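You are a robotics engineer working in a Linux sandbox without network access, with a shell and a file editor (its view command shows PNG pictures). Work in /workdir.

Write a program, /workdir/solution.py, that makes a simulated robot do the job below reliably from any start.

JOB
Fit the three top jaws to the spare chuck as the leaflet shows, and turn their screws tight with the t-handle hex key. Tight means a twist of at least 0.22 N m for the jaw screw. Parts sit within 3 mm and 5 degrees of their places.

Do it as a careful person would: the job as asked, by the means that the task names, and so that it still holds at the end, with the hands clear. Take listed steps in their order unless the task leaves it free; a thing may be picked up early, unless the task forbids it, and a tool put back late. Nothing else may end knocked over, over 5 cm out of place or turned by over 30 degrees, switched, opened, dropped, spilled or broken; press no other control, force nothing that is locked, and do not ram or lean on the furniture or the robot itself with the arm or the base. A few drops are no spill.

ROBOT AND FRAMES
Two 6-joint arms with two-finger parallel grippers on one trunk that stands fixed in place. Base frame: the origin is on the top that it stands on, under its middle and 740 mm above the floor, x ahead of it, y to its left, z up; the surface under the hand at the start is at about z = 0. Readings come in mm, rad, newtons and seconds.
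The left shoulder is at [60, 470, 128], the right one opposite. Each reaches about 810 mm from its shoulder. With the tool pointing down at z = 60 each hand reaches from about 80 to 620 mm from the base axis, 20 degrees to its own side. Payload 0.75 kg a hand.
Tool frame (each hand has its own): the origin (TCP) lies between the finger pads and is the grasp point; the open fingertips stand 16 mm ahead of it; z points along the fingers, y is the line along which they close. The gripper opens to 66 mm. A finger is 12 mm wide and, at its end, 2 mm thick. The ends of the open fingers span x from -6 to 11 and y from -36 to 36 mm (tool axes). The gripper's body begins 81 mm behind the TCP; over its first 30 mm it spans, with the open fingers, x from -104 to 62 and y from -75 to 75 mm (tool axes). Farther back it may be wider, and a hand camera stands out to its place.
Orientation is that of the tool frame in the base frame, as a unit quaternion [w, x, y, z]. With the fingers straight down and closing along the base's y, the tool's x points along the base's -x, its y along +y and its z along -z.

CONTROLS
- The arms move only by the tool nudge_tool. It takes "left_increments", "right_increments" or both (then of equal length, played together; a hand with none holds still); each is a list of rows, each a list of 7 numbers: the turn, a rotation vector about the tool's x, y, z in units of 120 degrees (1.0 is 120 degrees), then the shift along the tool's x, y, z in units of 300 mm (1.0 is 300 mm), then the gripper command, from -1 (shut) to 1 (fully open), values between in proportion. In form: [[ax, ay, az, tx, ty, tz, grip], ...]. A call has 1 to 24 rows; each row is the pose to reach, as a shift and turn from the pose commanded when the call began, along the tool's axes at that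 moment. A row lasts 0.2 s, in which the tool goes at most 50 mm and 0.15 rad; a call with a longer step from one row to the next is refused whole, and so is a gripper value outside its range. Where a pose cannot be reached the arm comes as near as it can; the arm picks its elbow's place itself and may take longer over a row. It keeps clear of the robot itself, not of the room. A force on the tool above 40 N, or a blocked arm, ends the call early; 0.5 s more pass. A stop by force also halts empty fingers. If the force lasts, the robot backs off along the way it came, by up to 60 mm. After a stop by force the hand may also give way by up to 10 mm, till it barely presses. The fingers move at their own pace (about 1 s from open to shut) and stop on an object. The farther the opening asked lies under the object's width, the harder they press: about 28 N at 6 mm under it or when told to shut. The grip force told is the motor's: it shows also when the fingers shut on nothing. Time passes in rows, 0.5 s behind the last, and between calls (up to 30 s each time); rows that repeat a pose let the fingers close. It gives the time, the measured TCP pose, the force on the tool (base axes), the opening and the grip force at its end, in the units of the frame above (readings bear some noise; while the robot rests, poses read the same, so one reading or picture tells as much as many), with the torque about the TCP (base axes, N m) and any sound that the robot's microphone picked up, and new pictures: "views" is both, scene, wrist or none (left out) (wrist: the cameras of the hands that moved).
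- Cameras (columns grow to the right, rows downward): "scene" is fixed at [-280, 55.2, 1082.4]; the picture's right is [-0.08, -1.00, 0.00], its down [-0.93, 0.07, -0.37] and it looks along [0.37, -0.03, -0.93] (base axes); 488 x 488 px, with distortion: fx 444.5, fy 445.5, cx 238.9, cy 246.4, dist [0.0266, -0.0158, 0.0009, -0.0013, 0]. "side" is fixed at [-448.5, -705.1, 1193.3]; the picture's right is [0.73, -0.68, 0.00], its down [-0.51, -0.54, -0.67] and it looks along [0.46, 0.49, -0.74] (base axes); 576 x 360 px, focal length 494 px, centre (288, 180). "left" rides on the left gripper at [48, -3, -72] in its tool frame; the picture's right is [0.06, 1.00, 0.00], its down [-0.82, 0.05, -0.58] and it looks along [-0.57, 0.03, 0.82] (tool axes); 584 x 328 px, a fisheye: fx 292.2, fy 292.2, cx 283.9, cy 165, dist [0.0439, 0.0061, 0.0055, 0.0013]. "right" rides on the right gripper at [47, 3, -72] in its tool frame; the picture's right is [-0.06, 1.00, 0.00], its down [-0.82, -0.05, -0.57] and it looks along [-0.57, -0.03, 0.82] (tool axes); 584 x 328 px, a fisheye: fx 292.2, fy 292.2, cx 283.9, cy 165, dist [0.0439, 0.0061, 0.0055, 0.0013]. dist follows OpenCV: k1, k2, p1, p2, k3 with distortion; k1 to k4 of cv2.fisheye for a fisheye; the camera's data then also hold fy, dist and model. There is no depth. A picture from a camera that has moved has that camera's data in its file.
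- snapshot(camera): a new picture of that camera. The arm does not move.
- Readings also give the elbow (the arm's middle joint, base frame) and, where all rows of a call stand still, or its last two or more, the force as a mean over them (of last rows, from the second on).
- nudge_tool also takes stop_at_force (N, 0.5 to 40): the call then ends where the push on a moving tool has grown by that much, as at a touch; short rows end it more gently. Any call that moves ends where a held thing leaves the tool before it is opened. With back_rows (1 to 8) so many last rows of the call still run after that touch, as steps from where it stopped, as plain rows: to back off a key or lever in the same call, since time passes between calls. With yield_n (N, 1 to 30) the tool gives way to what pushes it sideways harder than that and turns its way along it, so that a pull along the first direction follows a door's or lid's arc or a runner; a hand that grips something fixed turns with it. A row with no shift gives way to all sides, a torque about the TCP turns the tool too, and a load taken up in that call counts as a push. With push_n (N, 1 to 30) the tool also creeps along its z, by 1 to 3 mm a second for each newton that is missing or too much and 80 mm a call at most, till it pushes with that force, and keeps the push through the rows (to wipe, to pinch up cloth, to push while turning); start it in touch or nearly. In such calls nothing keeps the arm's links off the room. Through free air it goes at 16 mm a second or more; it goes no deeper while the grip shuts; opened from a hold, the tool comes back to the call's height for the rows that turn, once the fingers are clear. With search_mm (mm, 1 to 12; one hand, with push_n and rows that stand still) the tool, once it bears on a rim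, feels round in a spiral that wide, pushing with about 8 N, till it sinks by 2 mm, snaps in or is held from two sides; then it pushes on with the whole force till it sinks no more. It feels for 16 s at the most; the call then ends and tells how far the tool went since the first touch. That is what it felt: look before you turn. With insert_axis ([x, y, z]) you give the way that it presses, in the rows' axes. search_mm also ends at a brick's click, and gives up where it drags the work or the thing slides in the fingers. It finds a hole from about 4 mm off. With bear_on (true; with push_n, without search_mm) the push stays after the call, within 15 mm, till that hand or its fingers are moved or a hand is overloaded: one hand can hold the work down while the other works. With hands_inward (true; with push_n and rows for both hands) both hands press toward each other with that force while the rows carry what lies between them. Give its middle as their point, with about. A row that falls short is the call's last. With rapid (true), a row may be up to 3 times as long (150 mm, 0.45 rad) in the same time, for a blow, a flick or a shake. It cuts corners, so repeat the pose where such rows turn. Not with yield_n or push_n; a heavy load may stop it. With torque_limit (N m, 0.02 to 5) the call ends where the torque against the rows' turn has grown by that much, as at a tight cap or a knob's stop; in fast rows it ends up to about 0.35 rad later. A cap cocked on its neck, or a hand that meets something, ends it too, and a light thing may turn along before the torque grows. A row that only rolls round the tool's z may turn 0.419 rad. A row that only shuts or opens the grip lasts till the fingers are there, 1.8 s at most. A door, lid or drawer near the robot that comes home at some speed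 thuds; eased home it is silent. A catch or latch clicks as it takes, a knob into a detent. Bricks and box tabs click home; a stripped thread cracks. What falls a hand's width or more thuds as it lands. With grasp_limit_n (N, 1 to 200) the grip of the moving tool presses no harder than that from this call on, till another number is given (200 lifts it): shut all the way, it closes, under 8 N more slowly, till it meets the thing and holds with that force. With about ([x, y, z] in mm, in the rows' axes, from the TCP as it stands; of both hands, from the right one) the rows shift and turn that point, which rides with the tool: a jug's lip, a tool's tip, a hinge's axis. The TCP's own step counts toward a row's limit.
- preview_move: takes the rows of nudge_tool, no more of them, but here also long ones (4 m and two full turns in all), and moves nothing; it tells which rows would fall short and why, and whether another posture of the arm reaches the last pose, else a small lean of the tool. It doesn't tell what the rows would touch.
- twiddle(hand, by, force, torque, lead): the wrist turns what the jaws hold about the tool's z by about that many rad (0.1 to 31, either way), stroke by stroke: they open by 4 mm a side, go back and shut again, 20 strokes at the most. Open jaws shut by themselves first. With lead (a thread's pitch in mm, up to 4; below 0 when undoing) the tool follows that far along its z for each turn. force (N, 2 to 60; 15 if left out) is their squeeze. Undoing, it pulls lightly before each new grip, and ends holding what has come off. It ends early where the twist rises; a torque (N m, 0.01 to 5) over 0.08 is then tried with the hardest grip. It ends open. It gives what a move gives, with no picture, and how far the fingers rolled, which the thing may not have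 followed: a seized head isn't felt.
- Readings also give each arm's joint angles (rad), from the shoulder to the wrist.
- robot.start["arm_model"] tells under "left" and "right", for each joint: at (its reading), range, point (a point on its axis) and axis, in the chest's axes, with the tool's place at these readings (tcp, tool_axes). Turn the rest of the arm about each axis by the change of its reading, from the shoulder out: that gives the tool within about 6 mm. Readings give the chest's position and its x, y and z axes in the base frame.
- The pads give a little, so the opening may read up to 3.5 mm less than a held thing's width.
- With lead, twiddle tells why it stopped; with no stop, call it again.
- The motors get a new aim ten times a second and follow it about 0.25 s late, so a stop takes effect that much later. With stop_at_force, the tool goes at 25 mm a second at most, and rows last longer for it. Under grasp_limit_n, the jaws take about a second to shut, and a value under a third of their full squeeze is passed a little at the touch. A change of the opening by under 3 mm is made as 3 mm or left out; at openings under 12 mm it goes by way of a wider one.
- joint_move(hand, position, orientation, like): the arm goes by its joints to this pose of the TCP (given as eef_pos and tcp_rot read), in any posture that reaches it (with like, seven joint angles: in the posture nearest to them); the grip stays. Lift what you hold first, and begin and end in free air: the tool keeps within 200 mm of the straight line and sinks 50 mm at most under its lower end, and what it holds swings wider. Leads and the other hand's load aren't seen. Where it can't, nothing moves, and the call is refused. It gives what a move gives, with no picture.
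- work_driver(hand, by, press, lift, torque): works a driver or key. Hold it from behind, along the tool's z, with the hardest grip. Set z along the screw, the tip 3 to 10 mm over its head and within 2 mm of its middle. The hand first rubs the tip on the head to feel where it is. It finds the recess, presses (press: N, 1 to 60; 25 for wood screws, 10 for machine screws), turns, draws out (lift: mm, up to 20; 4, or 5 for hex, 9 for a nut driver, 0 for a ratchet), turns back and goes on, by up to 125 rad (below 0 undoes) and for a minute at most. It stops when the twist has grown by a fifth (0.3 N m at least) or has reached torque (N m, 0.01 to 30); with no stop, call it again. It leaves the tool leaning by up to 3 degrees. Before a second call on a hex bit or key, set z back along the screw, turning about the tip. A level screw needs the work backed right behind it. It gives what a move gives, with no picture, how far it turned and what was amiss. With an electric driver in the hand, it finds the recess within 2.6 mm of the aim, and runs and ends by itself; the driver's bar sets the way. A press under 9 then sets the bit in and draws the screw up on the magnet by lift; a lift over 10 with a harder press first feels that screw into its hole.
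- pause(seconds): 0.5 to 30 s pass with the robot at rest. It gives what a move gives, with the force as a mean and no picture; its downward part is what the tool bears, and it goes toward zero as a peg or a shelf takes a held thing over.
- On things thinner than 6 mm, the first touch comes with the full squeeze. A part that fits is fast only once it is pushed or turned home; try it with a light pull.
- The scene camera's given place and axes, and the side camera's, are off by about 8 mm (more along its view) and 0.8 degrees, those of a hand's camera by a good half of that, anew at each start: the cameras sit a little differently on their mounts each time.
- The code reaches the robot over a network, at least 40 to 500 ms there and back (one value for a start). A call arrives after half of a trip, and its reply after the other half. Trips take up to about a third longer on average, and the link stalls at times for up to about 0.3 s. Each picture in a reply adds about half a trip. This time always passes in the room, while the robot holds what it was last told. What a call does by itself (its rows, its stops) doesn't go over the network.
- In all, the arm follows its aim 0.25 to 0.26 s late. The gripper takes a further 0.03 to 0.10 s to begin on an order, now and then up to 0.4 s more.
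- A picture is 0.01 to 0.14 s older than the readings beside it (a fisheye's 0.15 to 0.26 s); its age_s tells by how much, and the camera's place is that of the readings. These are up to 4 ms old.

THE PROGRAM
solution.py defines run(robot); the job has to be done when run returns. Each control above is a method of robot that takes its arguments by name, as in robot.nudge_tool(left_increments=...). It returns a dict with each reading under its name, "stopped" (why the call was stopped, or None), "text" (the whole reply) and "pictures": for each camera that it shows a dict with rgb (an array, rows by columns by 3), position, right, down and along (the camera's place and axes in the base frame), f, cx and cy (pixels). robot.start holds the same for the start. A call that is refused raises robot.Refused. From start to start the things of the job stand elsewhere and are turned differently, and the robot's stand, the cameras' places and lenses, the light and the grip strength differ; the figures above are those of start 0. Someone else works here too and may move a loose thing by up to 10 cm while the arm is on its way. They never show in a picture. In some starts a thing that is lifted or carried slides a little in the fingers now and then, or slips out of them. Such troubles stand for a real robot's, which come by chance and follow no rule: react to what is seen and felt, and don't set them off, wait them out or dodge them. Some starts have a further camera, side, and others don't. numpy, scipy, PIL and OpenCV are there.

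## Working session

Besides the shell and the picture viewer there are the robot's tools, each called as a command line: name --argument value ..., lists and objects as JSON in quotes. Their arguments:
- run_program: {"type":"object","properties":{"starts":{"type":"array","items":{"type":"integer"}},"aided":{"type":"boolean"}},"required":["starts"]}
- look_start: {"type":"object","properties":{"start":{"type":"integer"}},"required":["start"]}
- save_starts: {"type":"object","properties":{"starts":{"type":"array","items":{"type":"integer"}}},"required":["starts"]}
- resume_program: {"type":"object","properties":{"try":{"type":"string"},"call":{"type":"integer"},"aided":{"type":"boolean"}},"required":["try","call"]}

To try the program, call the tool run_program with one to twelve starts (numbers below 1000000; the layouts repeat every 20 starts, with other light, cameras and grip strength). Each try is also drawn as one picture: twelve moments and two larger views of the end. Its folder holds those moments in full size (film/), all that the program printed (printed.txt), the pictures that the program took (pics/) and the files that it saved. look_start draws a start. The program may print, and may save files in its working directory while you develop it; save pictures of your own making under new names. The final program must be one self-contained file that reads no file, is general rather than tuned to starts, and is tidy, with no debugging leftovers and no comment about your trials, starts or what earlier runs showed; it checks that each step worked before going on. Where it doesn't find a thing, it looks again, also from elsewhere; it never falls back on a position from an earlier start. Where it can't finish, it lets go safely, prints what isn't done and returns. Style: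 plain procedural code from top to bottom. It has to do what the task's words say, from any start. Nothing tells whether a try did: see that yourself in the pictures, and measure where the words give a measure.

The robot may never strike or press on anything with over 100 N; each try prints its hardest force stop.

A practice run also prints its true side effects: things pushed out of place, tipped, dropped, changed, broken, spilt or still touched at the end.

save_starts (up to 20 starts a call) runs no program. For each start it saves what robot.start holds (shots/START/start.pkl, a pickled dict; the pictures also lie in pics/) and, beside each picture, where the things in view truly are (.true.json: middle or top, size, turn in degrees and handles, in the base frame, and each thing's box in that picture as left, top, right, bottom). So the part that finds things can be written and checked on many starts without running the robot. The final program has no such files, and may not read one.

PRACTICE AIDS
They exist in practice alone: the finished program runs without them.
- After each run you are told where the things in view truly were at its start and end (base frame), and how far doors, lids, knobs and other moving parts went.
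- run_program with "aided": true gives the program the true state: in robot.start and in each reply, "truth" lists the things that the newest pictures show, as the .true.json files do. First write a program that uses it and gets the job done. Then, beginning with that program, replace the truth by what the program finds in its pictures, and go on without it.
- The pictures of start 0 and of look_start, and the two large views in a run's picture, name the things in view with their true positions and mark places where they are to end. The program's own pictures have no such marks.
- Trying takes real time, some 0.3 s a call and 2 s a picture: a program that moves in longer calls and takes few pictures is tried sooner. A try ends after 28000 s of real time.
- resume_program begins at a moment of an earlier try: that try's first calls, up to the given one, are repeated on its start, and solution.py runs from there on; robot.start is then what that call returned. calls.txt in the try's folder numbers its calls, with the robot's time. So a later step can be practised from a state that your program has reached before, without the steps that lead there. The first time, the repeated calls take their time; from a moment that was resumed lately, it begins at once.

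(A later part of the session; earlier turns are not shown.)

```bash
cd /workdir; ls; cat build.sh; wc -l src/*; ls runs | tail -20; grep -nE "slid|floor|not allowed|Slipped|Failed" runs/038_start62/dev.txt | head -30
```

```text
build.sh
dev
pics
runs
shots
solution.py
src
src_025
src_031
start0
v
#!/bin/bash
# usage: build.sh            -> final program
#        build.sh dev/xx.py  -> with hooks and that file
cd /workdir
cat src/[1-9]*.py > /tmp/sol.py
if [ -n "$1" ]; then cat dev/hook.py "$@" >> /tmp/sol.py; fi
python3 -m pyflakes /tmp/sol.py 2>/dev/null | grep -v redefinition | head
python3 -c "import ast;ast.parse(open('/tmp/sol.py').read())" && cp /tmp/sol.py solution.py
  172 src/1_geometry.py
  104 src/2_models.py
  177 src/3_vision.py
  190 src/4_arms.py
  280 src/5_survey.py
  313 src/6_handling.py
  201 src/7_fitting.py
   99 src/8_screws.py
  294 src/9_key.py
 1830 total
031_start55
031_start56
032_start53
033_start40
034_start40
035_start50
036_start14
036_start49
036_start53
036_start55
036_start56
036_start62
036_start64
036_start67
036_start68
036_start72
036_start77
036_start79
037_start53
038_start62
6:[97 158s]   slid [ 0.6 -0.1  0.1] 1
8:[104 173s]   slid [-0.2 -0.   1. ] 1
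10:[109 179s]   slid [-0.2  0.   0.4] 0
14:[115 188s]   floor [ 1.5 -3.6  0.5]
23:[153 244s]   slid [-0.4 -0.1 -1.4] 1
25:[159 256s]   slid [-0.2  0.1  0.5] 0
27:[164 262s]   slid [-0.3  0.   0.6] 0
31:[169 269s]   floor [ 1.4 -2.3  0.3]
41:[208 323s]   slid [ 1.  -0.  -1.2] 0
47:[249 389s]   slid [ 0.1  0.2 -2.5] 1
49:[256 406s]   slid [-0.2 -0.  -0.2] 2
51:[261 412s]   slid [-0.2 -0.1 -0.4] 2
55:[267 420s]   floor [ 2.4 -1.4  0.8]
64:[306 471s]   slid [ 0.7 -0.  -0.5] 0
75:[352 530s]   slid [ 0.   0.  -1.1] 0
86:[402 589s]   slid [-0.6  0.  -0.8] 0
98:[465 665s]   slid [ 0.2 -0.1 -0.8] 1
112:[524 739s]   slid [ 1.1  0.1 -1.2] 1
125:[574 805s]   slid [-1.6 -0.1  0.3] 1
```

```bash
cd /workdir; cat src/1_geometry.py src/2_models.py src/3_vision.py
```

```text
"""Fits the three top jaws to the chuck: T-nuts, jaws, screws, then the hex key.

Lengths are in mm and poses are 4 x 4 matrices. Things are found by laying edge models over the
pictures of the hand cameras.
"""
import cv2
import numpy as np
from scipy.optimize import least_squares
from scipy.spatial import ConvexHull
from scipy.spatial.transform import Rotation


class Failed(Exception):
    """A step that could not be done."""


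class Slipped(Exception):
    """What the hand held has left it."""


# ------------------------------------------------------------------ poses

def frame(R=np.eye(3), p=(0, 0, 0)):
    T = np.eye(4)
    T[:3, :3], T[:3, 3] = R, p
    return T


def shift(x=0, y=0, z=0):
    return frame(p=(x, y, z))


def turn(axis, degrees):
    c, s = np.cos(np.radians(degrees)), np.sin(np.radians(degrees))
    i, j = {"x": (1, 2), "y": (2, 0), "z": (0, 1)}[axis]
    T = np.eye(4)
    T[i, i], T[i, j], T[j, i], T[j, j] = c, -s, s, c
    return T


def inv(T):
    return frame(T[:3, :3].T, -T[:3, :3].T @ T[:3, 3])


def apply(T, points):
    return np.asarray(points, float) @ T[:3, :3].T + T[:3, 3]


def exp(v):
    """The pose of a rotation vector (rad) and a shift."""
    return frame(Rotation.from_rotvec(v[:3]).as_matrix(), v[3:])


def log(T):
    return np.r_[Rotation.from_matrix(T[:3, :3]).as_rotvec(), T[:3, 3]]


def unit(v):
    return v / (np.linalg.norm(v, axis=-1, keepdims=True) + 1e-12)


def yaw_of(T):
    return np.degrees(np.arctan2(T[1, 0], T[0, 0]))


def lean_of(T):
    return np.degrees(np.arccos(np.clip(T[2, 2], -1, 1)))


def level(T):
    """The same place and heading, standing upright."""
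    return shift(*T[:3, 3]) @ turn("z", yaw_of(T))


def apart(A, B):
    return np.linalg.norm(A[:2, 3] - B[:2, 3])


def down(tilt=0):
    """A tool that points down, with its camera toward +x and its body leaning that way by tilt degrees."""
    return turn("y", tilt) @ turn("x", 180)


# ------------------------------------------------------------------ shapes
# A shape has convex solids (rows of bounding planes), samples of its sharp edges (point, direction) and
# round bodies (clouds of points), which show only their outline.

def hull(points):
    return np.unique(np.round(ConvexHull(np.array(points, float)).equations, 6), axis=0)


def prism(plan, z0, z1):
    return hull([(x, y, z) for x, y in plan for z in (z0, z1)])


def box(x0, x1, y0, y1, z0, z1):
    return prism([(x0, y0), (x1, y0), (x1, y1), (x0, y1)], z0, z1)


def drum(radius, z0, z1):
    return prism(ring(radius, 0, 20)[:, :2], z0, z1)


def cylinder(radius, z0, z1):
    return np.vstack([ring(radius, z, 32)[:, :3] for z in (z0, z1)])


def line(a, b, count):
    a, b = np.array(a, float), np.array(b, float)
    s = (np.arange(count)[:, None] + 1) / (count + 1)
    return np.hstack([a + s * (b - a), np.tile(unit(b - a), (count, 1))])


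def ring(radius, z, count, x=0, y=0, first=0, last=360):
    a = np.radians(first + (np.arange(count) + 0.5) * (last - first) / count)
    c, s, o = np.cos(a), np.sin(a), np.zeros(count)
    return np.column_stack([x + radius * c, y + radius * s, o + z, -s, c, o])


def both_sides(edges):
    return edges + [e * [1, -1, 1, 1, -1, 1] for e in edges]


def shape(solids, edges, rounds=()):
    return {"solids": list(solids), "edges": np.vstack([np.zeros((0, 6)), *edges]), "rounds": list(rounds)}


def placed(model, T):
    e = model["edges"]
    return shape([s @ inv(T) for s in model["solids"]], [np.hstack([apply(T, e[:, :3]), e[:, 3:] @ T[:3, :3].T])],
                 [apply(T, cloud) for cloud in model["rounds"]])


def joined(*models):
    return shape([s for m in models for s in m["solids"]], [m["edges"] for m in models],
                 [cloud for m in models for cloud in m["rounds"]])


def points_of(model):
    return np.vstack([model["edges"][:, :3], *model["rounds"]])


def outline(cloud, eye):
    """Edge samples along the outline that a convex body shows to the eye."""
    sight = cloud - eye
    axis = unit(sight.mean(0))
    flat = sight @ np.linalg.svd(axis[None])[2][1:].T / (sight @ axis)[:, None]
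    corners = ConvexHull(flat).vertices
    corners = np.r_[corners, corners[0]]
    length = np.r_[0, np.cumsum(np.linalg.norm(np.diff(flat[corners], axis=0), axis=1))]
    at = np.linspace(0, length[-1], 60, endpoint=False)
    k = np.searchsorted(length, at, side="right") - 1
    a, b = cloud[corners[k]], cloud[corners[k + 1]]
    return np.hstack([a + (b - a) * ((at - length[k]) / (length[k + 1] - length[k]))[:, None], unit(b - a)])


def hidden(points, eye, solids, grow=-0.05):
    """Which points have one of the solids between them and the eye."""
    out = np.zeros(len(points), bool)
    for planes in solids:
        start = points @ planes[:, :3].T + planes[:, 3] - grow
        rate = (eye - points) @ planes[:, :3].T
        t = -start / np.where(np.abs(rate) < 1e-9, 1e-9, rate)
        out |= np.where(rate < 0, t, 0).max(1).clip(0) < np.where(rate > -1e-9, t, 1).min(1).clip(None, 1)
    return out


def gap(points, solids):
    """About the least distance between the points and the solids."""
    return min([(points @ s[:, :3].T + s[:, 3]).max(1).min() for s in solids], default=np.inf)


def finger_shape(width):
    """The two fingers in the tool's frame."""
    h = width / 2
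    tip = [(8.3, h - 0.1, 13.8), (-1.5, h - 0.1, 13.7), (8.3, h + 2, 13.8), (-1.5, h + 2, 13.7)]
    blade = tip + [(x, h + y, -40) for x in (19, -21.3) for y in (4, 25.2)]
    root = [(x, h + y, z) for x, z in ((20, -30), (29, -41), (29, -66), (-27, -66), (-21, -33)) for y in (3, 27)]
    edges = [line(tip[0], tip[1], 6), line(tip[2], (18.95, h + 25.24, -40), 40)[:30],
             line(tip[1], (-21.27, h + 5.37, -40), 40)[:36]]
    return shape([hull(np.array(p) * [1, side, 1]) for p in (blade, root) for side in (1, -1)], both_sides(edges))


def chuck_shape():
    """Origin: on the axis, level with the tops of the master jaws. One of them lies along +x."""
    w, neck, foot, inner, end, mouth = 15, 6.5, 9.2, 24.1, 53.8, 82.9
    face, lip, floor, bottom = -7.8, -7.3, -15.4, -21.8
    sector = [(20, 15.2), *ring(80.5, 0, 14, first=7.3, last=112.7)[:, :2], (3.2, 24.9)]
    solids = [box(inner, end, -w, w, bottom, 0), box(end, mouth, -w, w, bottom, floor),
              box(36.3, 43.8, -w, w, -1, 2.7), prism(sector, -60, face)]
    for side in (1, -1):
        solids += [box(end, mouth, side * neck, side * w, lip, 0), box(end, mouth, side * foot, side * w, floor, -7)]
    edges = both_sides([
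        line((inner, w, 0), (36.3, w, 0), 4), line((43.8, w, 0), (mouth, w, 0), 18),
        line((36.3, w, 2.7), (43.8, w, 2.7), 3), line((inner, w + 0.1, face), (77, w + 0.1, face), 22),
        line((end, neck, 0), (mouth, neck, 0), 14), line((mouth, neck, 0), (mouth, w, 0), 4),
        line((mouth, w, bottom), (mouth, w, 0), 9), line((mouth, neck, lip), (mouth, neck, 0), 3),
        line((mouth, foot, lip), (mouth, foot, floor), 3)])
    for x, y, z, count in ((inner, w, 0, 10), (end, neck, 0, 6), (mouth, w, bottom, 12), (mouth, foot, floor, 8),
                           (36.3, w, 2.7, 8), (43.8, w, 2.7, 8)):
        edges.append(line((x, -y, z), (x, y, z), count))
    edges += [ring(8.6, face, 24, 30, 51.96), ring(80.55, face, 40, first=13, last=107),
              ring(82.25, face - 2.3, 40, first=13, last=107), ring(23, face, 6, first=43, last=77)]
    chuck = joined(*[placed(shape(solids, edges), turn("z", a)) for a in (0, 120, 240)])
    return shape(chuck["solids"] + [drum(82, -80, -22)], [chuck["edges"]])


def nut_shape():
    """Origin: the middle of the underside."""
    half, foot, neck, shoulder, top = 15, 8.3, 5.75, 7, 18.3
    edges = [line((-half, y, z), (half, y, z), 14)
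             for y, z in ((neck, top), (neck, shoulder), (foot, shoulder), (foot, 0))]
    for x in (-half, half):
        edges += [line((x, neck, shoulder), (x, neck, top), 5), line((x, foot, 0), (x, foot, shoulder), 3),
                  line((x, neck, shoulder), (x, foot, shoulder), 1), line((x, 0, top), (x, neck, top), 4),
                  line((x, 0, 0), (x, foot, 0), 5)]
    solids = [box(-half, half, -foot, foot, 0, shoulder), box(-half, half, -neck, neck, 0, top)]
    return shape(solids, both_sides(edges) + [ring(4.72, top, 20), ring(4.72, 0, 20)])


def jaw_shape():
    """Origin: the middle of the underside. The nose points to -x."""
    nose, corner, step, back, w, tip, low, high = -31.5, -21.6, -5.85, 31.5, 14.9, 4.9, 27.8, 39.8
    plan = [(nose, -tip), (corner, -w), (step, -w), (step, w), (corner, w), (nose, tip)]
    edges = [line(*e) for e in (
        ((nose, tip, high), (corner, w, high), 7), ((corner, w, high), (step, w, high), 8),
        ((step, 0, high), (step, w, high), 6), ((nose, 0, high), (nose, tip, high), 3),
        ((step, w, low), (back, w, low), 16), ((back, 0, low), (back, w, low), 7),
        ((step, 0, low), (step, w, low), 5), ((step, w, low), (step, w, high), 4),
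        ((back, w, 0), (back, w, low), 8), ((corner, w, 0), (corner, w, high), 8),
        ((nose, tip, 0), (nose, tip, high), 8), ((-9, w, 0), (back, w, 0), 8),
        ((nose, tip, 0), (corner, w, 0), 4), ((nose, 0, 0), (nose, tip, 0), 2), ((back, 6.5, 0), (back, w, 0), 3),
        ((-17.9, w, 3.3), (-9, w, 3.3), 4), ((back, 0, 3.3), (back, 6.5, 3.3), 3))]
    solids = [prism(plan, 0, high), box(step - 1, back, -w, w, 0, low)]
    return shape(solids, both_sides(edges) + [ring(9.2, low, 24, 15.1)])


def screw_shapes():
    """The head alone and the whole screw. Origin: the tip."""
    head = shape([drum(7.9, 20, 29.9)], [ring(7.9, 30, 24), ring(4.3, 30, 12)], [cylinder(8, 20, 30)])
    return head, joined(head, shape([drum(4.7, 0, 21)], [], [cylinder(4.8, 0, 20.5)]))


def key_shape():
    """Origin: the tip. The handle lies along x."""
    size, fillet = np.array([41.7, 8.8, 10.9]), np.array([5.6, 5.1, 5.1])
    ball = unit(np.array([p for p in np.ndindex(4, 4, 4) if any(p)], float))
    corners = 2 * np.array(list(np.ndindex(2, 2, 2))) - 1
    handle = np.vstack([c * (size - fillet + fillet * ball) for c in corners]) + [0, 0, 91]
    core = np.vstack([c * (size - 0.1 - fillet * (1 - np.eye(3))) for c in corners]) + [0, 0, 91]
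    return shape([hull(core), drum(3.8, 0, 81)], [], [handle, cylinder(3.9, 0, 81)])


def laid(model, across, angle):
    """The model's pose when it is turned so and lies on the table, with its middle over the origin."""
    T = turn("y", angle) @ turn("z", across)
    points = apply(T, points_of(model))
    return shift(*-(points.min(0) + points.max(0))[:2] / 2, -points[:, 2].min()) @ T


CHUCK, NUT, JAW, KEY = chuck_shape(), nut_shape(), jaw_shape(), key_shape()
SCREW_HEAD, SCREW = screw_shapes()
MODELS = {"nut": NUT, "jaw": JAW, "screw": SCREW, "key": KEY}
RESTS = {kind: [laid(MODELS[kind], *way) for way in ways] for kind, ways in (
    ("nut", [(0, 0), (90, 102.7), (0, 90), (0, 180)]),
    ("jaw", [(0, 0), (90, 90), (90, -90), (0, 90), (0, -90), (0, 162.2)]),
    ("screw", [(0, 81), (0, 180)]),
    ("key", [(90, 87)]))}
CHUCK_HEIGHT, FACE_HEIGHT, PLATE_HEIGHT, RACK_HEIGHT = 78.3, 70.5, 12, 25.7
NUT_SEAT = shift(68.8, 0, -15.4) @ turn("z", 180)
JAW_SEAT = shift(53.6, 0, 0)
HOLE = shift(68.7)
SEATS = {"nut": NUT_SEAT, "jaw": JAW_SEAT, "screw": HOLE @ shift(z=2)}
JAWED_CHUCK = joined(CHUCK, *[placed(JAW, turn("z", a) @ JAW_SEAT) for a in (0, 120, 240)])


# ------------------------------------------------------------------ pictures
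# A view is a hand camera's picture together with the arm's state when it was taken.

def project(view, P):
    """Pixels of points that are given in the fisheye camera's frame."""
    k = view["dist"]
    r = np.hypot(P[..., 0], P[..., 1]) + 1e-9
    a = np.arctan2(r, P[..., 2])
    b = a * a
    s = a * (1 + b * (k[0] + b * (k[1] + b * (k[2] + b * k[3])))) / r
    return np.stack([view["f"] * P[..., 0] * s + view["cx"], view["fy"] * P[..., 1] * s + view["cy"]], -1)


def rays(view, pixels):
    """Unit rays through the pixels, in the camera's frame."""
    K = np.array([[view["f"], 0, view["cx"]], [0, view["fy"], view["cy"]], [0, 0, 1.0]])
    xy = cv2.fisheye.undistortPoints(np.asarray(pixels, float).reshape(-1, 1, 2), K, np.asarray(view["dist"], float))
    return unit(np.column_stack([xy.reshape(-1, 2), np.ones(len(xy))]))


def sample(image, pixels):
    xy = np.asarray(pixels, np.float32)
    out = cv2.remap(image, xy.reshape(len(xy), -1, 2), None, cv2.INTER_LINEAR, borderMode=cv2.BORDER_REPLICATE)
    return out.reshape(xy.shape[:-1] + image.shape[2:])


def in_sight(view, P):
    """Which points of the camera's frame show in the picture, clear of the fingers and what they hold."""
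    rows, columns = view["rgb"].shape[:2]
    uv = project(view, P)
    ok = (P[:, 2] > 5) & (uv > 3).all(1) & (uv < [columns - 4, rows - 4]).all(1)
    ok[ok] = ~hidden(P[ok], np.zeros(3), view["blocked"], 0.6)
    return ok


def behind(view, things):
    """The view, with what lies behind these (model, pose) pairs left out."""
    solids = [s @ inv(inv(view["camera"]) @ T) for model, T in things for s in model["solids"]]
    return dict(view, blocked=view["blocked"] + solids)


def visible_edges(view, model, T):
    """Point, pixel and normal of the edge samples that show. T: the model in the camera's frame."""
    eye = inv(T)[:3, 3]
    e = np.vstack([model["edges"], *[outline(cloud, eye) for cloud in model["rounds"]]])
    P = apply(T, e[:, :3])
    uv = project(view, P)
    along = project(view, P + 0.2 * e[:, 3:] @ T[:3, :3].T) - uv
    i = np.flatnonzero(in_sight(view, P) & (np.linalg.norm(along, axis=1) * P[:, 2] > 0.05 * view["f"]))
    i = i[~hidden(e[i, :3], eye, model["solids"])]
    return e[i, :3], uv[i], unit(along[i]) @ [[0, 1], [-1, 0]]


def find_steps(view, uv, normal, reach):
    """The offset along each normal to the likeliest step in colour, and how clear that step is."""
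    s = np.arange(-np.ceil(reach) - 1, np.ceil(reach) + 1.1, 0.5)
    tangent = normal @ [[0, 1], [-1, 0]]
    grid = (uv[:, None, None] + s[None, :, None, None] * normal[:, None, None]
            + np.arange(-2, 3)[None, None, :, None] * tangent[:, None, None])
    profile = sample(view["smooth"], grid).mean(2)
    slope = np.linalg.norm(profile[:, 2:] - profile[:, :-2], axis=2)
    left, mid, right = slope[:, :-2], slope[:, 1:-1], slope[:, 2:]
    clear = np.clip(mid / (7 + 0.07 * np.linalg.norm(profile[:, 2:-2], axis=2)), 0, 4)
    score = np.where((mid >= left) & (mid > right), np.sqrt(clear), 0) * np.exp(-(s[2:-2] / reach) ** 2)
    r, k = np.arange(len(uv)), score.argmax(1)
    bend = np.minimum(left[r, k] - 2 * mid[r, k] + right[r, k], -1e-6)
    offset = s[2:-2][k] + 0.25 * np.clip((left[r, k] - right[r, k]) / bend, -1, 1)
    return offset, np.where(score[r, k] > 0, np.clip(clear[r, k] - 0.25, 0, 1), 0)


def crowded(uv, normal):
    """Which samples have another edge running close beside them."""
    d = uv[None] - uv[:, None]
    across = np.abs((d * normal[:, None]).sum(2))
    near = ((d * d).sum(2) < 36) & (across > 0.7) & (across < 3)
    return (near & (np.abs(normal @ normal.T) > 0.9)).any(1)


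def fit(view, model, T, prior, spread, reaches=(5, 4, 3, 2, 2)):
    """Draws the model's edges onto the picture's. Poses are in the camera's frame.

    spread: how far the model may lie from the prior, in degrees and mm of its own axes.
    Gives the pose, the share of the visible edges that were found, and the pose's information matrix.
    """
    pull = np.diag(1 / np.r_[np.radians(spread[:3]), spread[3:]] ** 2)
    nudges = [exp(d) for d in np.eye(6) * 1e-4]
    for reach in reaches:
        P, uv, normal = visible_edges(view, model, T)
        if len(P) < 12:
            return T, 0.0, pull
        offset, clear = find_steps(view, uv, normal, reach)
        weight = clear * np.where(crowded(uv, normal), 0.2, 1)
        target = uv + offset[:, None] * normal
        for _ in range(3):
            now = project(view, apply(T, P))
            error = ((target - now) * normal).sum(1)
            J = np.column_stack([((project(view, apply(T @ d, P)) - now) * normal).sum(1) / 1e-4 for d in nudges])
            w = weight / (1 + (error / (0.3 * reach)) ** 2) ** 2
            H = J.T @ (w[:, None] * J) + pull
            T = T @ exp(np.linalg.solve(H, J.T @ (w * error) + pull @ log(inv(T) @ prior)))
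    return T, float(np.sum(np.minimum(2 * clear, 1) * (np.abs(error) < 1.0)) / (len(P) + 5)), H


def edge_maps(image, border):
    """How clear an edge is at each pixel, for eight directions of its normal."""
    image = cv2.GaussianBlur(image, (0, 0), 0.8)
    gx, gy = cv2.Sobel(image, -1, 1, 0, scale=0.125), cv2.Sobel(image, -1, 0, 1, scale=0.125)
    floor = 4 + 0.03 * np.linalg.norm(image, axis=2)
    xx, xy, yy = (gx * gx).sum(2), (gx * gy).sum(2), (gy * gy).sum(2)
    total = xx + yy + 1e-6
    maps = []
    for a in np.arange(8) * np.pi / 8:
        c, s = np.cos(a), np.sin(a)
        part = ((xx * c * c + 2 * xy * c * s + yy * s * s) / total) ** 3
        maps.append(cv2.GaussianBlur((part * total / (total + floor ** 2)).astype(np.float32), (0, 0), 1.0))
    return np.pad(maps, ((0, 0), (border, border), (border, border)))


def direction_index(normal):
    return np.round(np.arctan2(normal[:, 1], normal[:, 0]) * 8 / np.pi).astype(int) % 8


def slide(view, model, poses, pixels):
    """Of the poses, each slid over the picture by up to so many pixels, the ones that lie best on edges."""
    if "maps" not in view:
        view["maps"] = edge_maps(view["smooth"], 64)
    found = []
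    for T in poses:
        P, uv, normal = visible_edges(view, model, T)
        if len(P) < 12:
            continue
        total = sum(view["maps"][d, v - pixels:v + pixels + 1, u - pixels:u + pixels + 1]
                    for d, (u, v) in zip(direction_index(normal), np.round(uv).astype(int) + 64)) / (len(P) + 10)
        v, u = np.unravel_index(total.argmax(), total.shape)
        a, b = rays(view, [uv.mean(0), uv.mean(0) + [u - pixels, v - pixels]])
        distance = np.linalg.norm(apply(T, P).mean(0))
        found.append((total[v, u], frame(p=(b - a) * distance) @ T))
    return [T for _, T in sorted(found, key=lambda item: -item[0])[:2]]


def locate(view, model, guess, spread, pixels=0, variants=(np.eye(4),)):
    """Finds a model near a guess of its pose in the base frame. Gives what fit gives, in the base frame."""
    prior = inv(view["camera"]) @ guess
    starts = [prior @ V for V in variants]
    if pixels:
        starts = slide(view, model, starts, pixels)
    fits = [fit(view, model, T, prior @ turn("z", yaw_of(inv(prior) @ T) if spread[2] > 45 else 0), spread)
            for T in starts or [prior]]
    T, share, H = max(fits, key=lambda item: item[1])
    return view["camera"] @ T, share, H


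def find_rings(view, z, radius, count, cell=1.0):
    """The places on the level z that look most like a circle of this radius."""
    eye = view["camera"][:3, 3]
    reach = 1.5 * (eye[2] - z)
    cell = max(cell, reach / 300)
    x, y = np.meshgrid(np.arange(-reach, reach, cell) + eye[0], np.arange(-reach, reach, cell) + eye[1])
    P = apply(inv(view["camera"]), np.stack([x, y, np.full_like(x, z)], -1))
    coarse = P[::3, ::3]
    seen = in_sight(view, coarse.reshape(-1, 3)).reshape(coarse.shape[:2]).astype(np.uint8)
    seen = cv2.resize(cv2.erode(seen, np.ones((3, 3))), x.shape[::-1], interpolation=cv2.INTER_NEAREST)
    border = int(radius / cell) + 2
    maps = edge_maps(sample(view["smooth"], project(view, P)), border) * np.pad(seen, border)
    points = ring(radius / cell, 0, 32)[:, :2]
    total = sum(maps[d, v:v + len(x), u:u + len(x)]
                for d, (u, v) in zip(direction_index(points), np.round(points).astype(int) + border)) / 32
    total = total.astype(np.float32)
    peaks = np.argwhere((total == cv2.dilate(total, np.ones((2 * border + 1,) * 2))) & (total > 0.1))
    return [np.array([x[v, u], y[v, u], z]) for v, u in sorted(peaks, key=lambda p: -total[p[0], p[1]])[:count]]


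def colours(view, T, points):
    """The colours at points of a thing whose pose is T."""
    return sample(view["smooth"], project(view, apply(inv(view["camera"]) @ T, points))) + 1
```

```bash
cd /workdir; cat src/4_arms.py src/5_survey.py
```

```text
# ------------------------------------------------------------------ arms
# The joints sag and stick, so each is commanded beyond its goal by a lead. Their readings are off by
# constant offsets, which are found from pictures of the chuck.

SHOULDER = {"left": np.array([60.0, 470, 128]), "right": np.array([60.0, -470, 128])}
OTHER = {"left": "right", "right": "left"}
UPPER_ARM, FOREARM, HAND = np.hypot(300, 59.55), 300.0, 199.8
CRANK = np.degrees(np.arctan2(59.55, 300))
JOINT_LOW = np.array([-170, -100, CRANK + 12, -170, 15, -170])
JOINT_HIGH = np.array([170, 67, 172, 170, 122, 170])
ARMS = {}


def forward(hand, q):
    """The tool's pose at these joint angles (degrees)."""
    return (shift(*SHOULDER[hand]) @ turn("z", q[0]) @ turn("y", q[1]) @ shift(59.55, 0, 300) @ turn("y", q[2])
            @ shift(z=FOREARM) @ turn("z", q[3]) @ turn("y", q[4]) @ turn("z", q[5]) @ shift(z=HAND))


def joints(hand, T):
    w = T[:3, 3] - T[:3, 2] * HAND - SHOULDER[hand]
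    bend = np.arccos(np.clip((w @ w - UPPER_ARM ** 2 - FOREARM ** 2) / (2 * UPPER_ARM * FOREARM), -1, 1))
    pitch = (np.arctan2(np.hypot(w[0], w[1]), w[2])
             - np.arctan2(FOREARM * np.sin(bend), UPPER_ARM + FOREARM * np.cos(bend)))
    q = np.degrees([np.arctan2(w[1], w[0]), pitch, bend]) + [0, -CRANK, CRANK]
    M = (turn("z", q[0]) @ turn("y", q[1] + q[2])).T @ T
    wrist = [np.arctan2(M[1, 2], M[0, 2]), np.arccos(np.clip(M[2, 2], -1, 1)), np.arctan2(M[2, 1], -M[2, 0])]
    return np.r_[q, np.degrees(wrist)]


def reachable(hand, T):
    q = joints(hand, T) - ARMS[hand]["offset"]
    return bool((q > JOINT_LOW).all() and (q < JOINT_HIGH).all())


def bend(hand, T):
    """How far the elbow is bent in this pose."""
    return joints(hand, T)[2] - CRANK


def within_reach(hand, T):
    """The pose, leaned toward the shoulder if the arm would have to be straight for it."""
    axis = unit(np.cross(T[:3, 3] - SHOULDER[hand], [0, 0, 1]))
    for degrees in range(20):
        leaned = frame(Rotation.from_rotvec(axis * np.radians(degrees)).as_matrix() @ T[:3, :3], T[:3, 3])
        if bend(hand, leaned) > 22:
            return leaned
    return T


def pose(hand):
    """Where the tool truly is."""
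    return forward(hand, ARMS[hand]["q"] + ARMS[hand]["offset"])


def note(reply):
    for hand, arm in ARMS.items():
        w, *xyz = reply[hand + "_tcp_rot"]
        arm["q"] = joints(hand, frame(Rotation.from_quat([*xyz, w]).as_matrix(), reply[hand + "_eef_pos"]))
        arm["width"] = reply[hand + "_width"]
    return reply


def start_arms(robot):
    for hand in SHOULDER:
        ARMS[hand] = {"offset": np.zeros(6), "bias": np.zeros(6), "side": np.zeros(6), "opening": 66.0,
                      "mount": None, "held": None, "load": None, "sure": False}
    note(robot.start)
    for hand, arm in ARMS.items():
        arm["aim"] = forward(hand, arm["q"])


def lead(q, side):
    """How far a command has to lie from the joints' angles to move each to the given side (-1 to 1)."""
    upper, fore, roll, bend = np.radians([q[1] + CRANK, q[1] + q[2], q[3], q[4]])
    out = UPPER_ARM * np.sin(upper) + FOREARM * np.sin(fore)
    sag = np.array([0, 0.0034 * (72 - out), -0.33, 0.4 * np.sin(fore) * np.sin(bend) * np.sin(roll),
                    -0.3 * (np.cos(fore) * np.sin(bend) + np.sin(fore) * np.cos(bend) * np.cos(roll)), 0])
    return sag + side * np.array([0.13, 0.38 + 0.0014 * out, 0.32, 0.14, 0.19, 0.15])


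def rows(hand, poses):
    """The poses as rows. Their turns run on from row to row, also beyond half a circle."""
    out, spin = [], np.zeros(3)
    for T in poses:
        v = log(inv(ARMS[hand]["aim"]) @ T)
        spin = min(v[:3], v[:3] - 2 * np.pi * unit(v[:3]), key=lambda r: np.linalg.norm(r - spin))
        out.append([float(x) for x in (*spin / np.radians(120), *v[3:] / 300, ARMS[hand]["opening"] / 33 - 1)])
    return out


def send(robot, hand, aims, **options):
    """Plays commanded poses, with rows put in between where a step is long."""
    arm, steps = ARMS[hand], [ARMS[hand]["aim"]]
    for T in aims:
        last = steps[-1]
        v = log(inv(last) @ T)
        count = int(max(np.linalg.norm(v[:3]) / 0.14, np.linalg.norm(v[3:]) / 45)) + 1
        steps += [last @ exp(v * (k + 1) / count) for k in range(count)]
    for k in range(1, len(steps), 24):
        part = steps[k:k + 24]
        reply = note(robot.nudge_tool(**{hand + "_increments": rows(hand, part)}, **options))
        arm["aim"] = part[-1]
        if reply["stopped"] or "push_n" in options or "out of reach" in reply["text"]:
            arm.update(aim=forward(hand, arm["q"]), sure=False)
            break
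    if arm["held"] and arm["width"] < 4:
        arm["held"] = None
        raise Slipped(hand)
    return reply


def renew_aim(robot, hand):
    """Rows count from the commanded pose, which is known only roughly after a stop or a push. This sets it anew."""
    arm = ARMS[hand]
    aim = forward(hand, arm["q"] + lead(arm["q"], 0))
    x, y, z, w = Rotation.from_matrix(aim[:3, :3]).as_quat()
    try:
        note(robot.joint_move(hand=hand, position=aim[:3, 3].tolist(), orientation=[float(v) for v in (w, x, y, z)]))
    except robot.Refused:
        return
    arm.update(aim=aim, sure=True, bias=np.zeros(6), side=np.zeros(6))


def follow(robot, hand, path, free=True, **options):
    """Leads the arm through true joint angles. In free air it learns from how far it ends off."""
    arm, aims = ARMS[hand], []
    last = arm["q"]
    for q in np.array(path) - arm["offset"]:
        arm["side"] = np.clip(arm["side"] + np.clip((q - last) / 0.08, -2, 2), -1, 1)
        if not aims:
            aims.append(forward(hand, last + arm["bias"] + lead(last, arm["side"])))
        aims.append(forward(hand, q + arm["bias"] + lead(q, arm["side"])))
        last = q
    reply = send(robot, hand, aims, **options)
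    if free and not reply["stopped"] and "out of reach" not in reply["text"]:
        arm["bias"] += 0.35 * np.clip(last - arm["q"], -2, 2)
    return reply


def swing(robot, hand, T):
    """A long move through free air, straight in the joints."""
    a, b = joints(hand, pose(hand)), joints(hand, T)
    count = int(np.max(np.abs(b - a) / [4, 4, 4, 6, 6, 7])) + 2
    return follow(robot, hand, [a + (b - a) * s for s in np.r_[np.arange(1, count) / (count - 0.5), 1]])


def glide(robot, hand, T, step=8.0, **options):
    """A straight move of so many mm a row."""
    start = pose(hand)
    v = log(inv(start) @ T)
    count = int(max(np.linalg.norm(v[3:]), np.linalg.norm(v[:3]) * 200) / step) + 1
    return follow(robot, hand, [joints(hand, start @ exp(v * (k + 1) / count)) for k in range(count)], **options)


def settle(robot, hand, T, tolerance=1.0, point=(0, 0, 14), tries=6):
    """Glides again and again till a point of the tool is near enough to where the pose T puts it."""
    for _ in range(tries):
        miss = apply(pose(hand), point) - apply(T, point)
        if np.linalg.norm(miss) < tolerance and np.linalg.norm(log(inv(pose(hand)) @ T)[:3]) < 0.02:
            return True
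        glide(robot, hand, T)
    return np.linalg.norm(apply(pose(hand), point) - apply(T, point)) < tolerance


def roll(robot, hand, degrees, step=8, drift=(0, 0, 0), **options):
    """Turns the tool about its z by so many degrees a row, while it drifts along the base's axes."""
    start, count = ARMS[hand]["aim"], int(abs(degrees) / step) + 1
    return send(robot, hand, [shift(*np.multiply(drift, s)) @ start @ turn("z", degrees * s)
                              for s in np.arange(1, count + 1) / count], **options)


def set_fingers(robot, hand, opening):
    ARMS[hand].update(opening=float(opening), held=None)
    send(robot, hand, [ARMS[hand]["aim"]] * 2)
    return ARMS[hand]["width"]


def look(robot, hand):
    arm = ARMS[hand]
    note(robot.pause(seconds=0.5))
    view = dict(robot.snapshot(camera=hand)["pictures"][hand], hand=hand, q=arm["q"], width=arm["width"], blocked=[])
    view["smooth"] = cv2.GaussianBlur(view["rgb"].astype(np.float32), (0, 0), 0.6)
    if arm["mount"] is not None:
        view["tool"] = pose(hand)
        view["camera"] = view["tool"] @ arm["mount"]
        view["blocked"] = placed(finger_shape(arm["width"]), inv(arm["mount"]))["solids"]
    return view


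# ------------------------------------------------------------------ finding things

REST = {"left": shift(200, 300, 230) @ turn("z", 120) @ down(), "right": shift(200, -330, 230) @ turn("z", -120) @ down()}
ON_TABLE = (0.6, 0.6, 180, 40, 40, 3)
STANDS = {"screw": box(-18, 18, -24, 24, 0, RACK_HEIGHT - 4), "key": box(-20, 20, -20, 20, 0, 34)}
CORES = {"nut": [(x, y, z) for x in (-12, -8, 8, 12) for y in (-3, 3) for z in (3, 9, 15)],
         "jaw": [(x, y, z) for x in (-20, -8, 4, 26) for y in (-10, 0, 10) for z in (6, 22)],
         "screw": [(0, 0, z) for z in range(3, 29, 2)], "key": [(x, 0, 91) for x in range(-35, 36, 5)]}


def hover(x, y, z, heading, tilt=0):
    return shift(x, y, z) @ turn("z", heading) @ down(tilt)


def clear_leaflet(robot):
    """Takes both hands up and back from where they start, then to their own sides."""
    for hand, side in (("right", -1), ("left", 1)):
        T = pose(hand)
        glide(robot, hand, shift(-20, 30 * side, max(0, 290 - T[2, 3])) @ T, step=20)
        glide(robot, hand, shift(min(0, 220 - pose(hand)[0, 3]), 40 * side, 0) @ pose(hand), step=30)
        swing(robot, hand, REST[hand])
        renew_aim(robot, hand)


def calibrate_mount(robot, hand):
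    """Finds how the camera sits on the hand from the outline of the fingers."""
    for attempt in range(4):
        views = []
        for opening in (26, 66):
            set_fingers(robot, hand, opening)
            views.append(look(robot, hand))
        view = views[-1]
        axes = Rotation.from_matrix(np.column_stack([view["right"], view["down"], view["along"]])).as_matrix()
        told = inv(frame(axes, view["position"])) @ forward(hand, view["q"])
        outlines = [shape([], [finger_shape(v["width"])["edges"]]) for v in views]
        T = slide(view, outlines[-1], [told @ shift(z=z) for z in range(-12, 13, 3)], 32)[0]
        shares = []
        for k in (1, 0, 1, 0):
            T, share, _ = fit(views[k], outlines[k], T, told, (0.3, 0.3, 0.3, 6, 6, 6))
            shares.append(share)
        if min(shares[2:]) > 0.8:
            ARMS[hand]["mount"] = inv(T)
            return
        swing(robot, hand, REST[hand] @ shift(-15 * attempt, 0, 20) @ turn("z", 25 * (attempt + 1)))
    raise Failed(f"the {hand} camera does not show its fingers")


def search_chuck(view):
    for centre in find_rings(view, CHUCK_HEIGHT - 8, 81, 3, cell=4):
        T, share, H = locate(view, CHUCK, shift(*centre[:2], CHUCK_HEIGHT), (5, 5, 180, 50, 50, 15), 20,
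                             [turn("z", a) @ shift(z=z) for a in range(-60, 60, 5) for z in (-8, 8)])
        T, share, H = locate(view, CHUCK, T, (5, 5, 10, 20, 20, 15))
        if share > 0.6:
            return T, H
    return None


def calibrate_arms(robot):
    """Looks at the chuck from several sides with each hand. Gives its pose and sets the joints' offsets."""
    sightings = []
    for hand, side in (("left", 1), ("right", -1)):
        for x, y in ((170, 40), (170, 140), (220, 40), (120, 100), (170, -20)):
            swing(robot, hand, hover(x, y * side, 225, 180 - 25 * side, -5))
            view = look(robot, hand)
            found = search_chuck(view)
            if found:
                break
        else:
            raise Failed("the chuck was not found")
        chuck = found[0]
        sightings.append((hand, view["q"], inv(view["tool"]) @ chuck, found[1]))
        for heading, tilt, back in ((90, 0, 0), (90, 30, -30), (10, 10, 0)):
            T = shift(*chuck[:2, 3], 175) @ turn("z", heading * side) @ shift(-back) @ down(tilt)
            while not reachable(hand, T):
                T = shift(y=10 * side) @ T
            swing(robot, hand, T)
            view = look(robot, hand)
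            T, share, H = locate(view, CHUCK, chuck, (3, 3, 5, 20, 20, 15), 40,
                                 [turn("z", a) @ shift(z=z) for a in (-3, 0, 3) for z in (-6, 0, 6)])
            if share > 0.6:
                sightings.append((hand, view["q"], inv(view["tool"]) @ T, H))
        swing(robot, hand, shift(z=50) @ pose(hand))
        swing(robot, hand, REST[hand])

    def unpack(x):
        return shift(x[0], x[1], CHUCK_HEIGHT) @ turn("z", x[2]), {"left": x[3:9], "right": x[9:]}

    def misfit(x):
        chuck, offsets = unpack(x)
        out = [x[3:] / np.tile([1.0, 0.7, 0.8, 2.0, 2.0, 1.5], 2)]
        for hand, q, seen, H in sightings:
            T = forward(hand, q + offsets[hand]) @ seen
            T = T @ turn("z", 120 * np.round((x[2] - yaw_of(T)) / 120))
            noise = np.linalg.inv(H) + np.diag([0.003] * 3 + [0.6] * 3) ** 2
            out.append(np.linalg.solve(np.linalg.cholesky(noise), log(inv(T) @ chuck)))
        return np.concatenate(out)

    chuck, offsets = unpack(least_squares(misfit, np.r_[chuck[:2, 3], yaw_of(chuck), np.zeros(12)], loss="soft_l1").x)
    for hand, offset in offsets.items():
        ARMS[hand]["offset"] = offset
    return chuck


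def find_leaflet(picture):
    """The leaflet's pose in the scene picture: where its front is much whiter than what lies round it."""
    white = cv2.GaussianBlur(picture["rgb"].min(2).astype(np.float32), (0, 0), 1.5)
    camera = inv(frame(np.column_stack([picture["right"], picture["down"], picture["along"]]), picture["position"]))
    places = np.array([(x, y, 0) for x in range(300, 580, 4) for y in range(-220, 221, 5)])
    found = []
    for yaw in range(-30, 31, 2):
        shades = []
        for out in (-8, 8):
            corners = [(-96.5 + 0.364 * z, side * (210 + out), z)
                       for side, z in ((-1, 250), (-1, -out), (1, -out), (1, 250))]
            border = np.vstack([line(a, b, 16)[:, :3] for a, b in zip(corners, corners[1:])])
            P = apply(camera, places[:, None] + apply(turn("z", yaw), border))
            shades.append(sample(white, P[..., :2] / P[..., 2:] * picture["f"] + [picture["cx"], picture["cy"]]))
        score = np.clip(shades[0] - shades[1], -40, 40).mean(1)
        found.append((score.max(), shift(*places[score.argmax()]) @ turn("z", yaw)))
    return max(found, key=lambda item: item[0])[1]


def is_brass(view, T):
    rgb = colours(view, T, [(x, y, z) for x in (-12, -8, 8, 12) for y in (-3, 3) for z in (3, 10, 17)])
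    return np.percentile(rgb[:, 2] / rgb[:, 1], 35) < 0.82 and np.median(rgb[:, 1]) > 35


def search_parts(view, kind, chuck):
    """The nuts or jaws that stand on the table in this view, found by their holes. The clearest come first."""
    model, hole, radius, turns = {"nut": (NUT, (0, 0, 18.3), 4.7, 180), "jaw": (JAW, (15.1, 0, 27.8), 9.2, 360)}[kind]
    found = []
    for centre in find_rings(view, hole[2], radius, 12):
        if np.abs(centre[:2] - chuck[:2, 3]).max() < 90 or np.linalg.norm(centre - view["camera"][:3, 3]) > 330:
            continue
        T, share, _ = locate(view, model, shift(*centre[:2]), ON_TABLE, 3,
                             [turn("z", a) @ shift(-hole[0]) for a in range(0, turns, 10)])
        shown = in_sight(view, apply(inv(view["camera"]) @ T, model["edges"][:, :3])).mean()
        if share > 0.62 and shown > 0.6 and (kind == "jaw" or is_brass(view, T)):
            found.append((share, level(T)))
    parts = []
    for _, T in sorted(found, key=lambda item: -item[0]):
        if all(apart(T, other) > 18 for other in parts):
            parts.append(T)
    return parts


def search_screws(view, chuck):
    """The screws that stand in the rack, found by their heads."""
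    screws = []
    for centre in find_rings(view, 36, 8, 8):
        if np.abs(centre[:2] - chuck[:2, 3]).max() < 90 or np.linalg.norm(centre - view["camera"][:3, 3]) > 300:
            continue
        T, share, _ = locate(view, SCREW_HEAD, shift(*centre - [0, 0, 30]), ON_TABLE, 12)
        if share > 0.68 and all(apart(T, other) > 14 for other in screws):
            screws.append(shift(*T[:3, 3]))
    return screws


def search_key(view):
    """The key that stands in its holder, found by its red handle: a list of one pose or none."""
    rgb = view["smooth"]
    red = (rgb[..., 0] > 1.9 * rgb[..., 1:].max(2)) & (rgb[..., 0] > 45)
    count, labels, stats, _ = cv2.connectedComponentsWithStats(red.astype(np.uint8))
    for label in 1 + np.argsort(-stats[1:, cv2.CC_STAT_AREA])[:3]:
        pixels = np.argwhere(labels == label)[:, ::-1]
        eye, sight = view["camera"][:3, 3], rays(view, pixels) @ view["camera"][:3, :3].T
        if len(pixels) < 150 or sight[:, 2].max() > -0.3:
            continue
        points = eye + sight * (100 - eye[2]) / sight[:, 2:]
        along = np.linalg.eigh(np.cov(points.T))[1][:, -1]
        guess = shift(*points.mean(0)[:2], 6) @ turn("z", np.degrees(np.arctan2(along[1], along[0])))
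        T, share, _ = locate(view, KEY, guess, (0.6, 0.6, 10, 20, 20, 3), 40, [turn("z", a) for a in (-6, 0, 6)])
        if share > 0.55:
            return [level(T)]
    return []


def coloured_like(rgb, kind):
    """Which pixels have a colour that this kind of thing may have, as against the wooden table's."""
    r, g, b = np.moveaxis(rgb + 1, 2, 0)
    wood = (r > 1.15 * g) & (g > 1.15 * b) & (r > 50)
    table = np.median(rgb[wood], axis=0) if wood.any() else np.array([170, 125, 85])
    redness, blueness, light = r / g * table[1] / table[0], b / g * table[1] / table[2], g / table[1]
    return {"nut": ((redness < 0.94) | (light < 0.55)) & (blueness < 1.08),
            "jaw": (blueness > 1.2) & (redness > 0.6) & (light > 0.55), "screw": light < 0.55, "key": (redness > 1.3) & (light > 0.1)}[kind]


def floors_under(world, point, kind):
    """The heights of what a thing may lie on at this place."""
    off = point[:2] - world["chuck"][:2, 3]
    if np.linalg.norm(off) < 80:
        return [FACE_HEIGHT]
    if np.abs(off).max() < 95:
        return [PLATE_HEIGHT]
    return [0, RACK_HEIGHT] if kind == "screw" and gap(np.array([[*point[:2], 5]]), world["stands"]) < 0 else [0]


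def search_fallen(view, world, kind):
    """The clearest thing of this kind that is not known yet and lies any way up: a list of one pose or none."""
    model, eye, found = MODELS[kind], view["camera"][:3, 3], []
    size = {"nut": 8, "jaw": 16, "screw": 7, "key": 9}[kind]
    mask = coloured_like(view["smooth"], kind).astype(np.float32)
    blobs = cv2.GaussianBlur(mask, (0, 0), 0.8 * size) - cv2.GaussianBlur(mask, (0, 0), 2.4 * size)
    peaks = np.argwhere((blobs == cv2.dilate(blobs, np.ones((3 * size, 3 * size)))) & (blobs > 0.15))
    known = parts_around(world) + ROBOT[:2]
    for v, u in sorted(peaks, key=lambda p: -blobs[p[0], p[1]])[:12]:
        ray = view["camera"][:3, :3] @ rays(view, [(u, v)])[0]
        for floor in (0, PLATE_HEIGHT, RACK_HEIGHT, FACE_HEIGHT):
            point = eye + ray * (floor + size - eye[2]) / min(ray[2], -0.01)
            if (floor not in floors_under(world, point, kind) or np.linalg.norm(point - eye) > 330
                    or not in_sight(view, apply(inv(view["camera"]), [point]))[0]
                    or hidden(point[None], eye, known, 3)[0]):
                continue
            for rest in RESTS[kind]:
                middle = apply(rest, (0, 0, 91))[0] if kind == "key" else 0
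                T, share, _ = locate(view, placed(model, rest), shift(*point[:2], floor), ON_TABLE, 2 * size,
                                     [turn("z", a) @ shift(-middle) for a in range(0, 360, 10)])
                inside = apply(inv(view["camera"]) @ T @ rest, CORES[kind])
                if (abs(T[2, 3] - floor) < 4 and in_sight(view, inside).mean() > 0.75
                        and sample(mask, project(view, inside)).mean() > 0.55):
                    found.append((share, level(T) @ rest))
                    dp("   fallen?", kind, round(share, 2), P(level(T) @ rest)) if share > 0.55 else 0
    return [T for share, T in sorted(found, key=lambda item: -item[0])[:1] if share > 0.64]


def see_loose(view, kind, T, pixels):
    """Measures anew where a loose part lies. Gives its pose, or None if it is not there."""
    base, is_round = shift(*T[:3, 3]), kind == "screw" and abs(T[2, 2]) > 0.9
    model = placed(SCREW_HEAD if is_round else MODELS[kind], inv(base) @ T)
    found, share, _ = locate(view, model, base, ON_TABLE, pixels, [turn("z", a) for a in (-8, 0, 8)])
    if share < 0.5 or apart(found, base) > 14:
        return None
    return (shift(*found[:3, 3]) if is_round else level(found)) @ inv(base) @ T


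def note_parts(view, world):
    """Brings the lists of loose things up to date with what stands upright in this view."""
    if view["hand"] == "left":
        found = {kind: search_parts(view, kind, world["chuck"]) for kind in ("nut", "jaw")}
    else:
        found = {"screw": search_screws(view, world["chuck"]), "key": world["key"] or search_key(view)}
    for kind, seen in found.items():
        if kind in STANDS:
            world["stands"] += [STANDS[kind] @ inv(shift(*T[:2, 3])) for T in seen
                                if gap(np.array([[*T[:2, 3], 10]]), world["stands"]) > -8]
        world[kind] = seen + [T for T in world[kind] if all(apart(T, other) > 14 for other in seen)]


def lookouts(world, hand):
    """Places (x, y, heading) from which to look: first round where a thing was last had, then all over the hand's side."""
    y0, side = world["chuck"][1, 3], np.sign(SHOULDER[hand][1])
    near = [(x + dx, y + side * dy, side * heading) for x, y in world["lost"][-1:] for dx, dy, heading in (
        (0, 0, 90), (20, 0, 170), (40, 0, 10), (40, -60, 90), (40, 60, 90), (110, 0, 10))]
    if hand == "left":
        return near + [(150, 280, 10), (170, 240, 170), (150, 330, 90), (90, 210, 110), (220, 350, 80), (150, 180, 10),
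                       (220, 170, 80), (160, 370, 170), (220, 440, 80), (170, 380, 10), (170, 140, 170), (80, 290, 110),
                       (110, 120, 60), (170, y0 + 40, 120), (170, y0 - 40, 120), (20, 200, 120)]
    return near + [(x, y0 + y, heading) for x, y, heading in (
        (60, -240, 190), (150, -240, 190), (110, -270, 270), (150, -330, 190), (150, -170, 200), (220, -250, 270),
        (70, -140, 270), (230, -140, 270), (170, -40, 240), (170, 40, 240), (10, -240, 240), (230, -350, 270))]


def survey(robot, world, hand, wanted):
    """Looks over the table till as many things of each kind are known as wanted."""
    def missing():
        return [kind for kind, count in wanted.items() if len(world[kind]) < count]

    ARMS[hand]["opening"] = 66
    for x, y, heading in lookouts(world, hand):
        if not missing():
            break
        T = hover(x, y, 155 if hand == "left" else 175, heading, -5)
        if room([T], 66, [leaflet_solid(world)] + parts_around(world)) > 5 and travel(robot, world, hand, T):
            view = look(robot, hand)
            note_parts(view, world)
            for kind in missing() if world["lost"] else ():
                world[kind] += search_fallen(view, world, kind)
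    world["lost"] = [REST[hand][:2, 3]] if missing() else []
```

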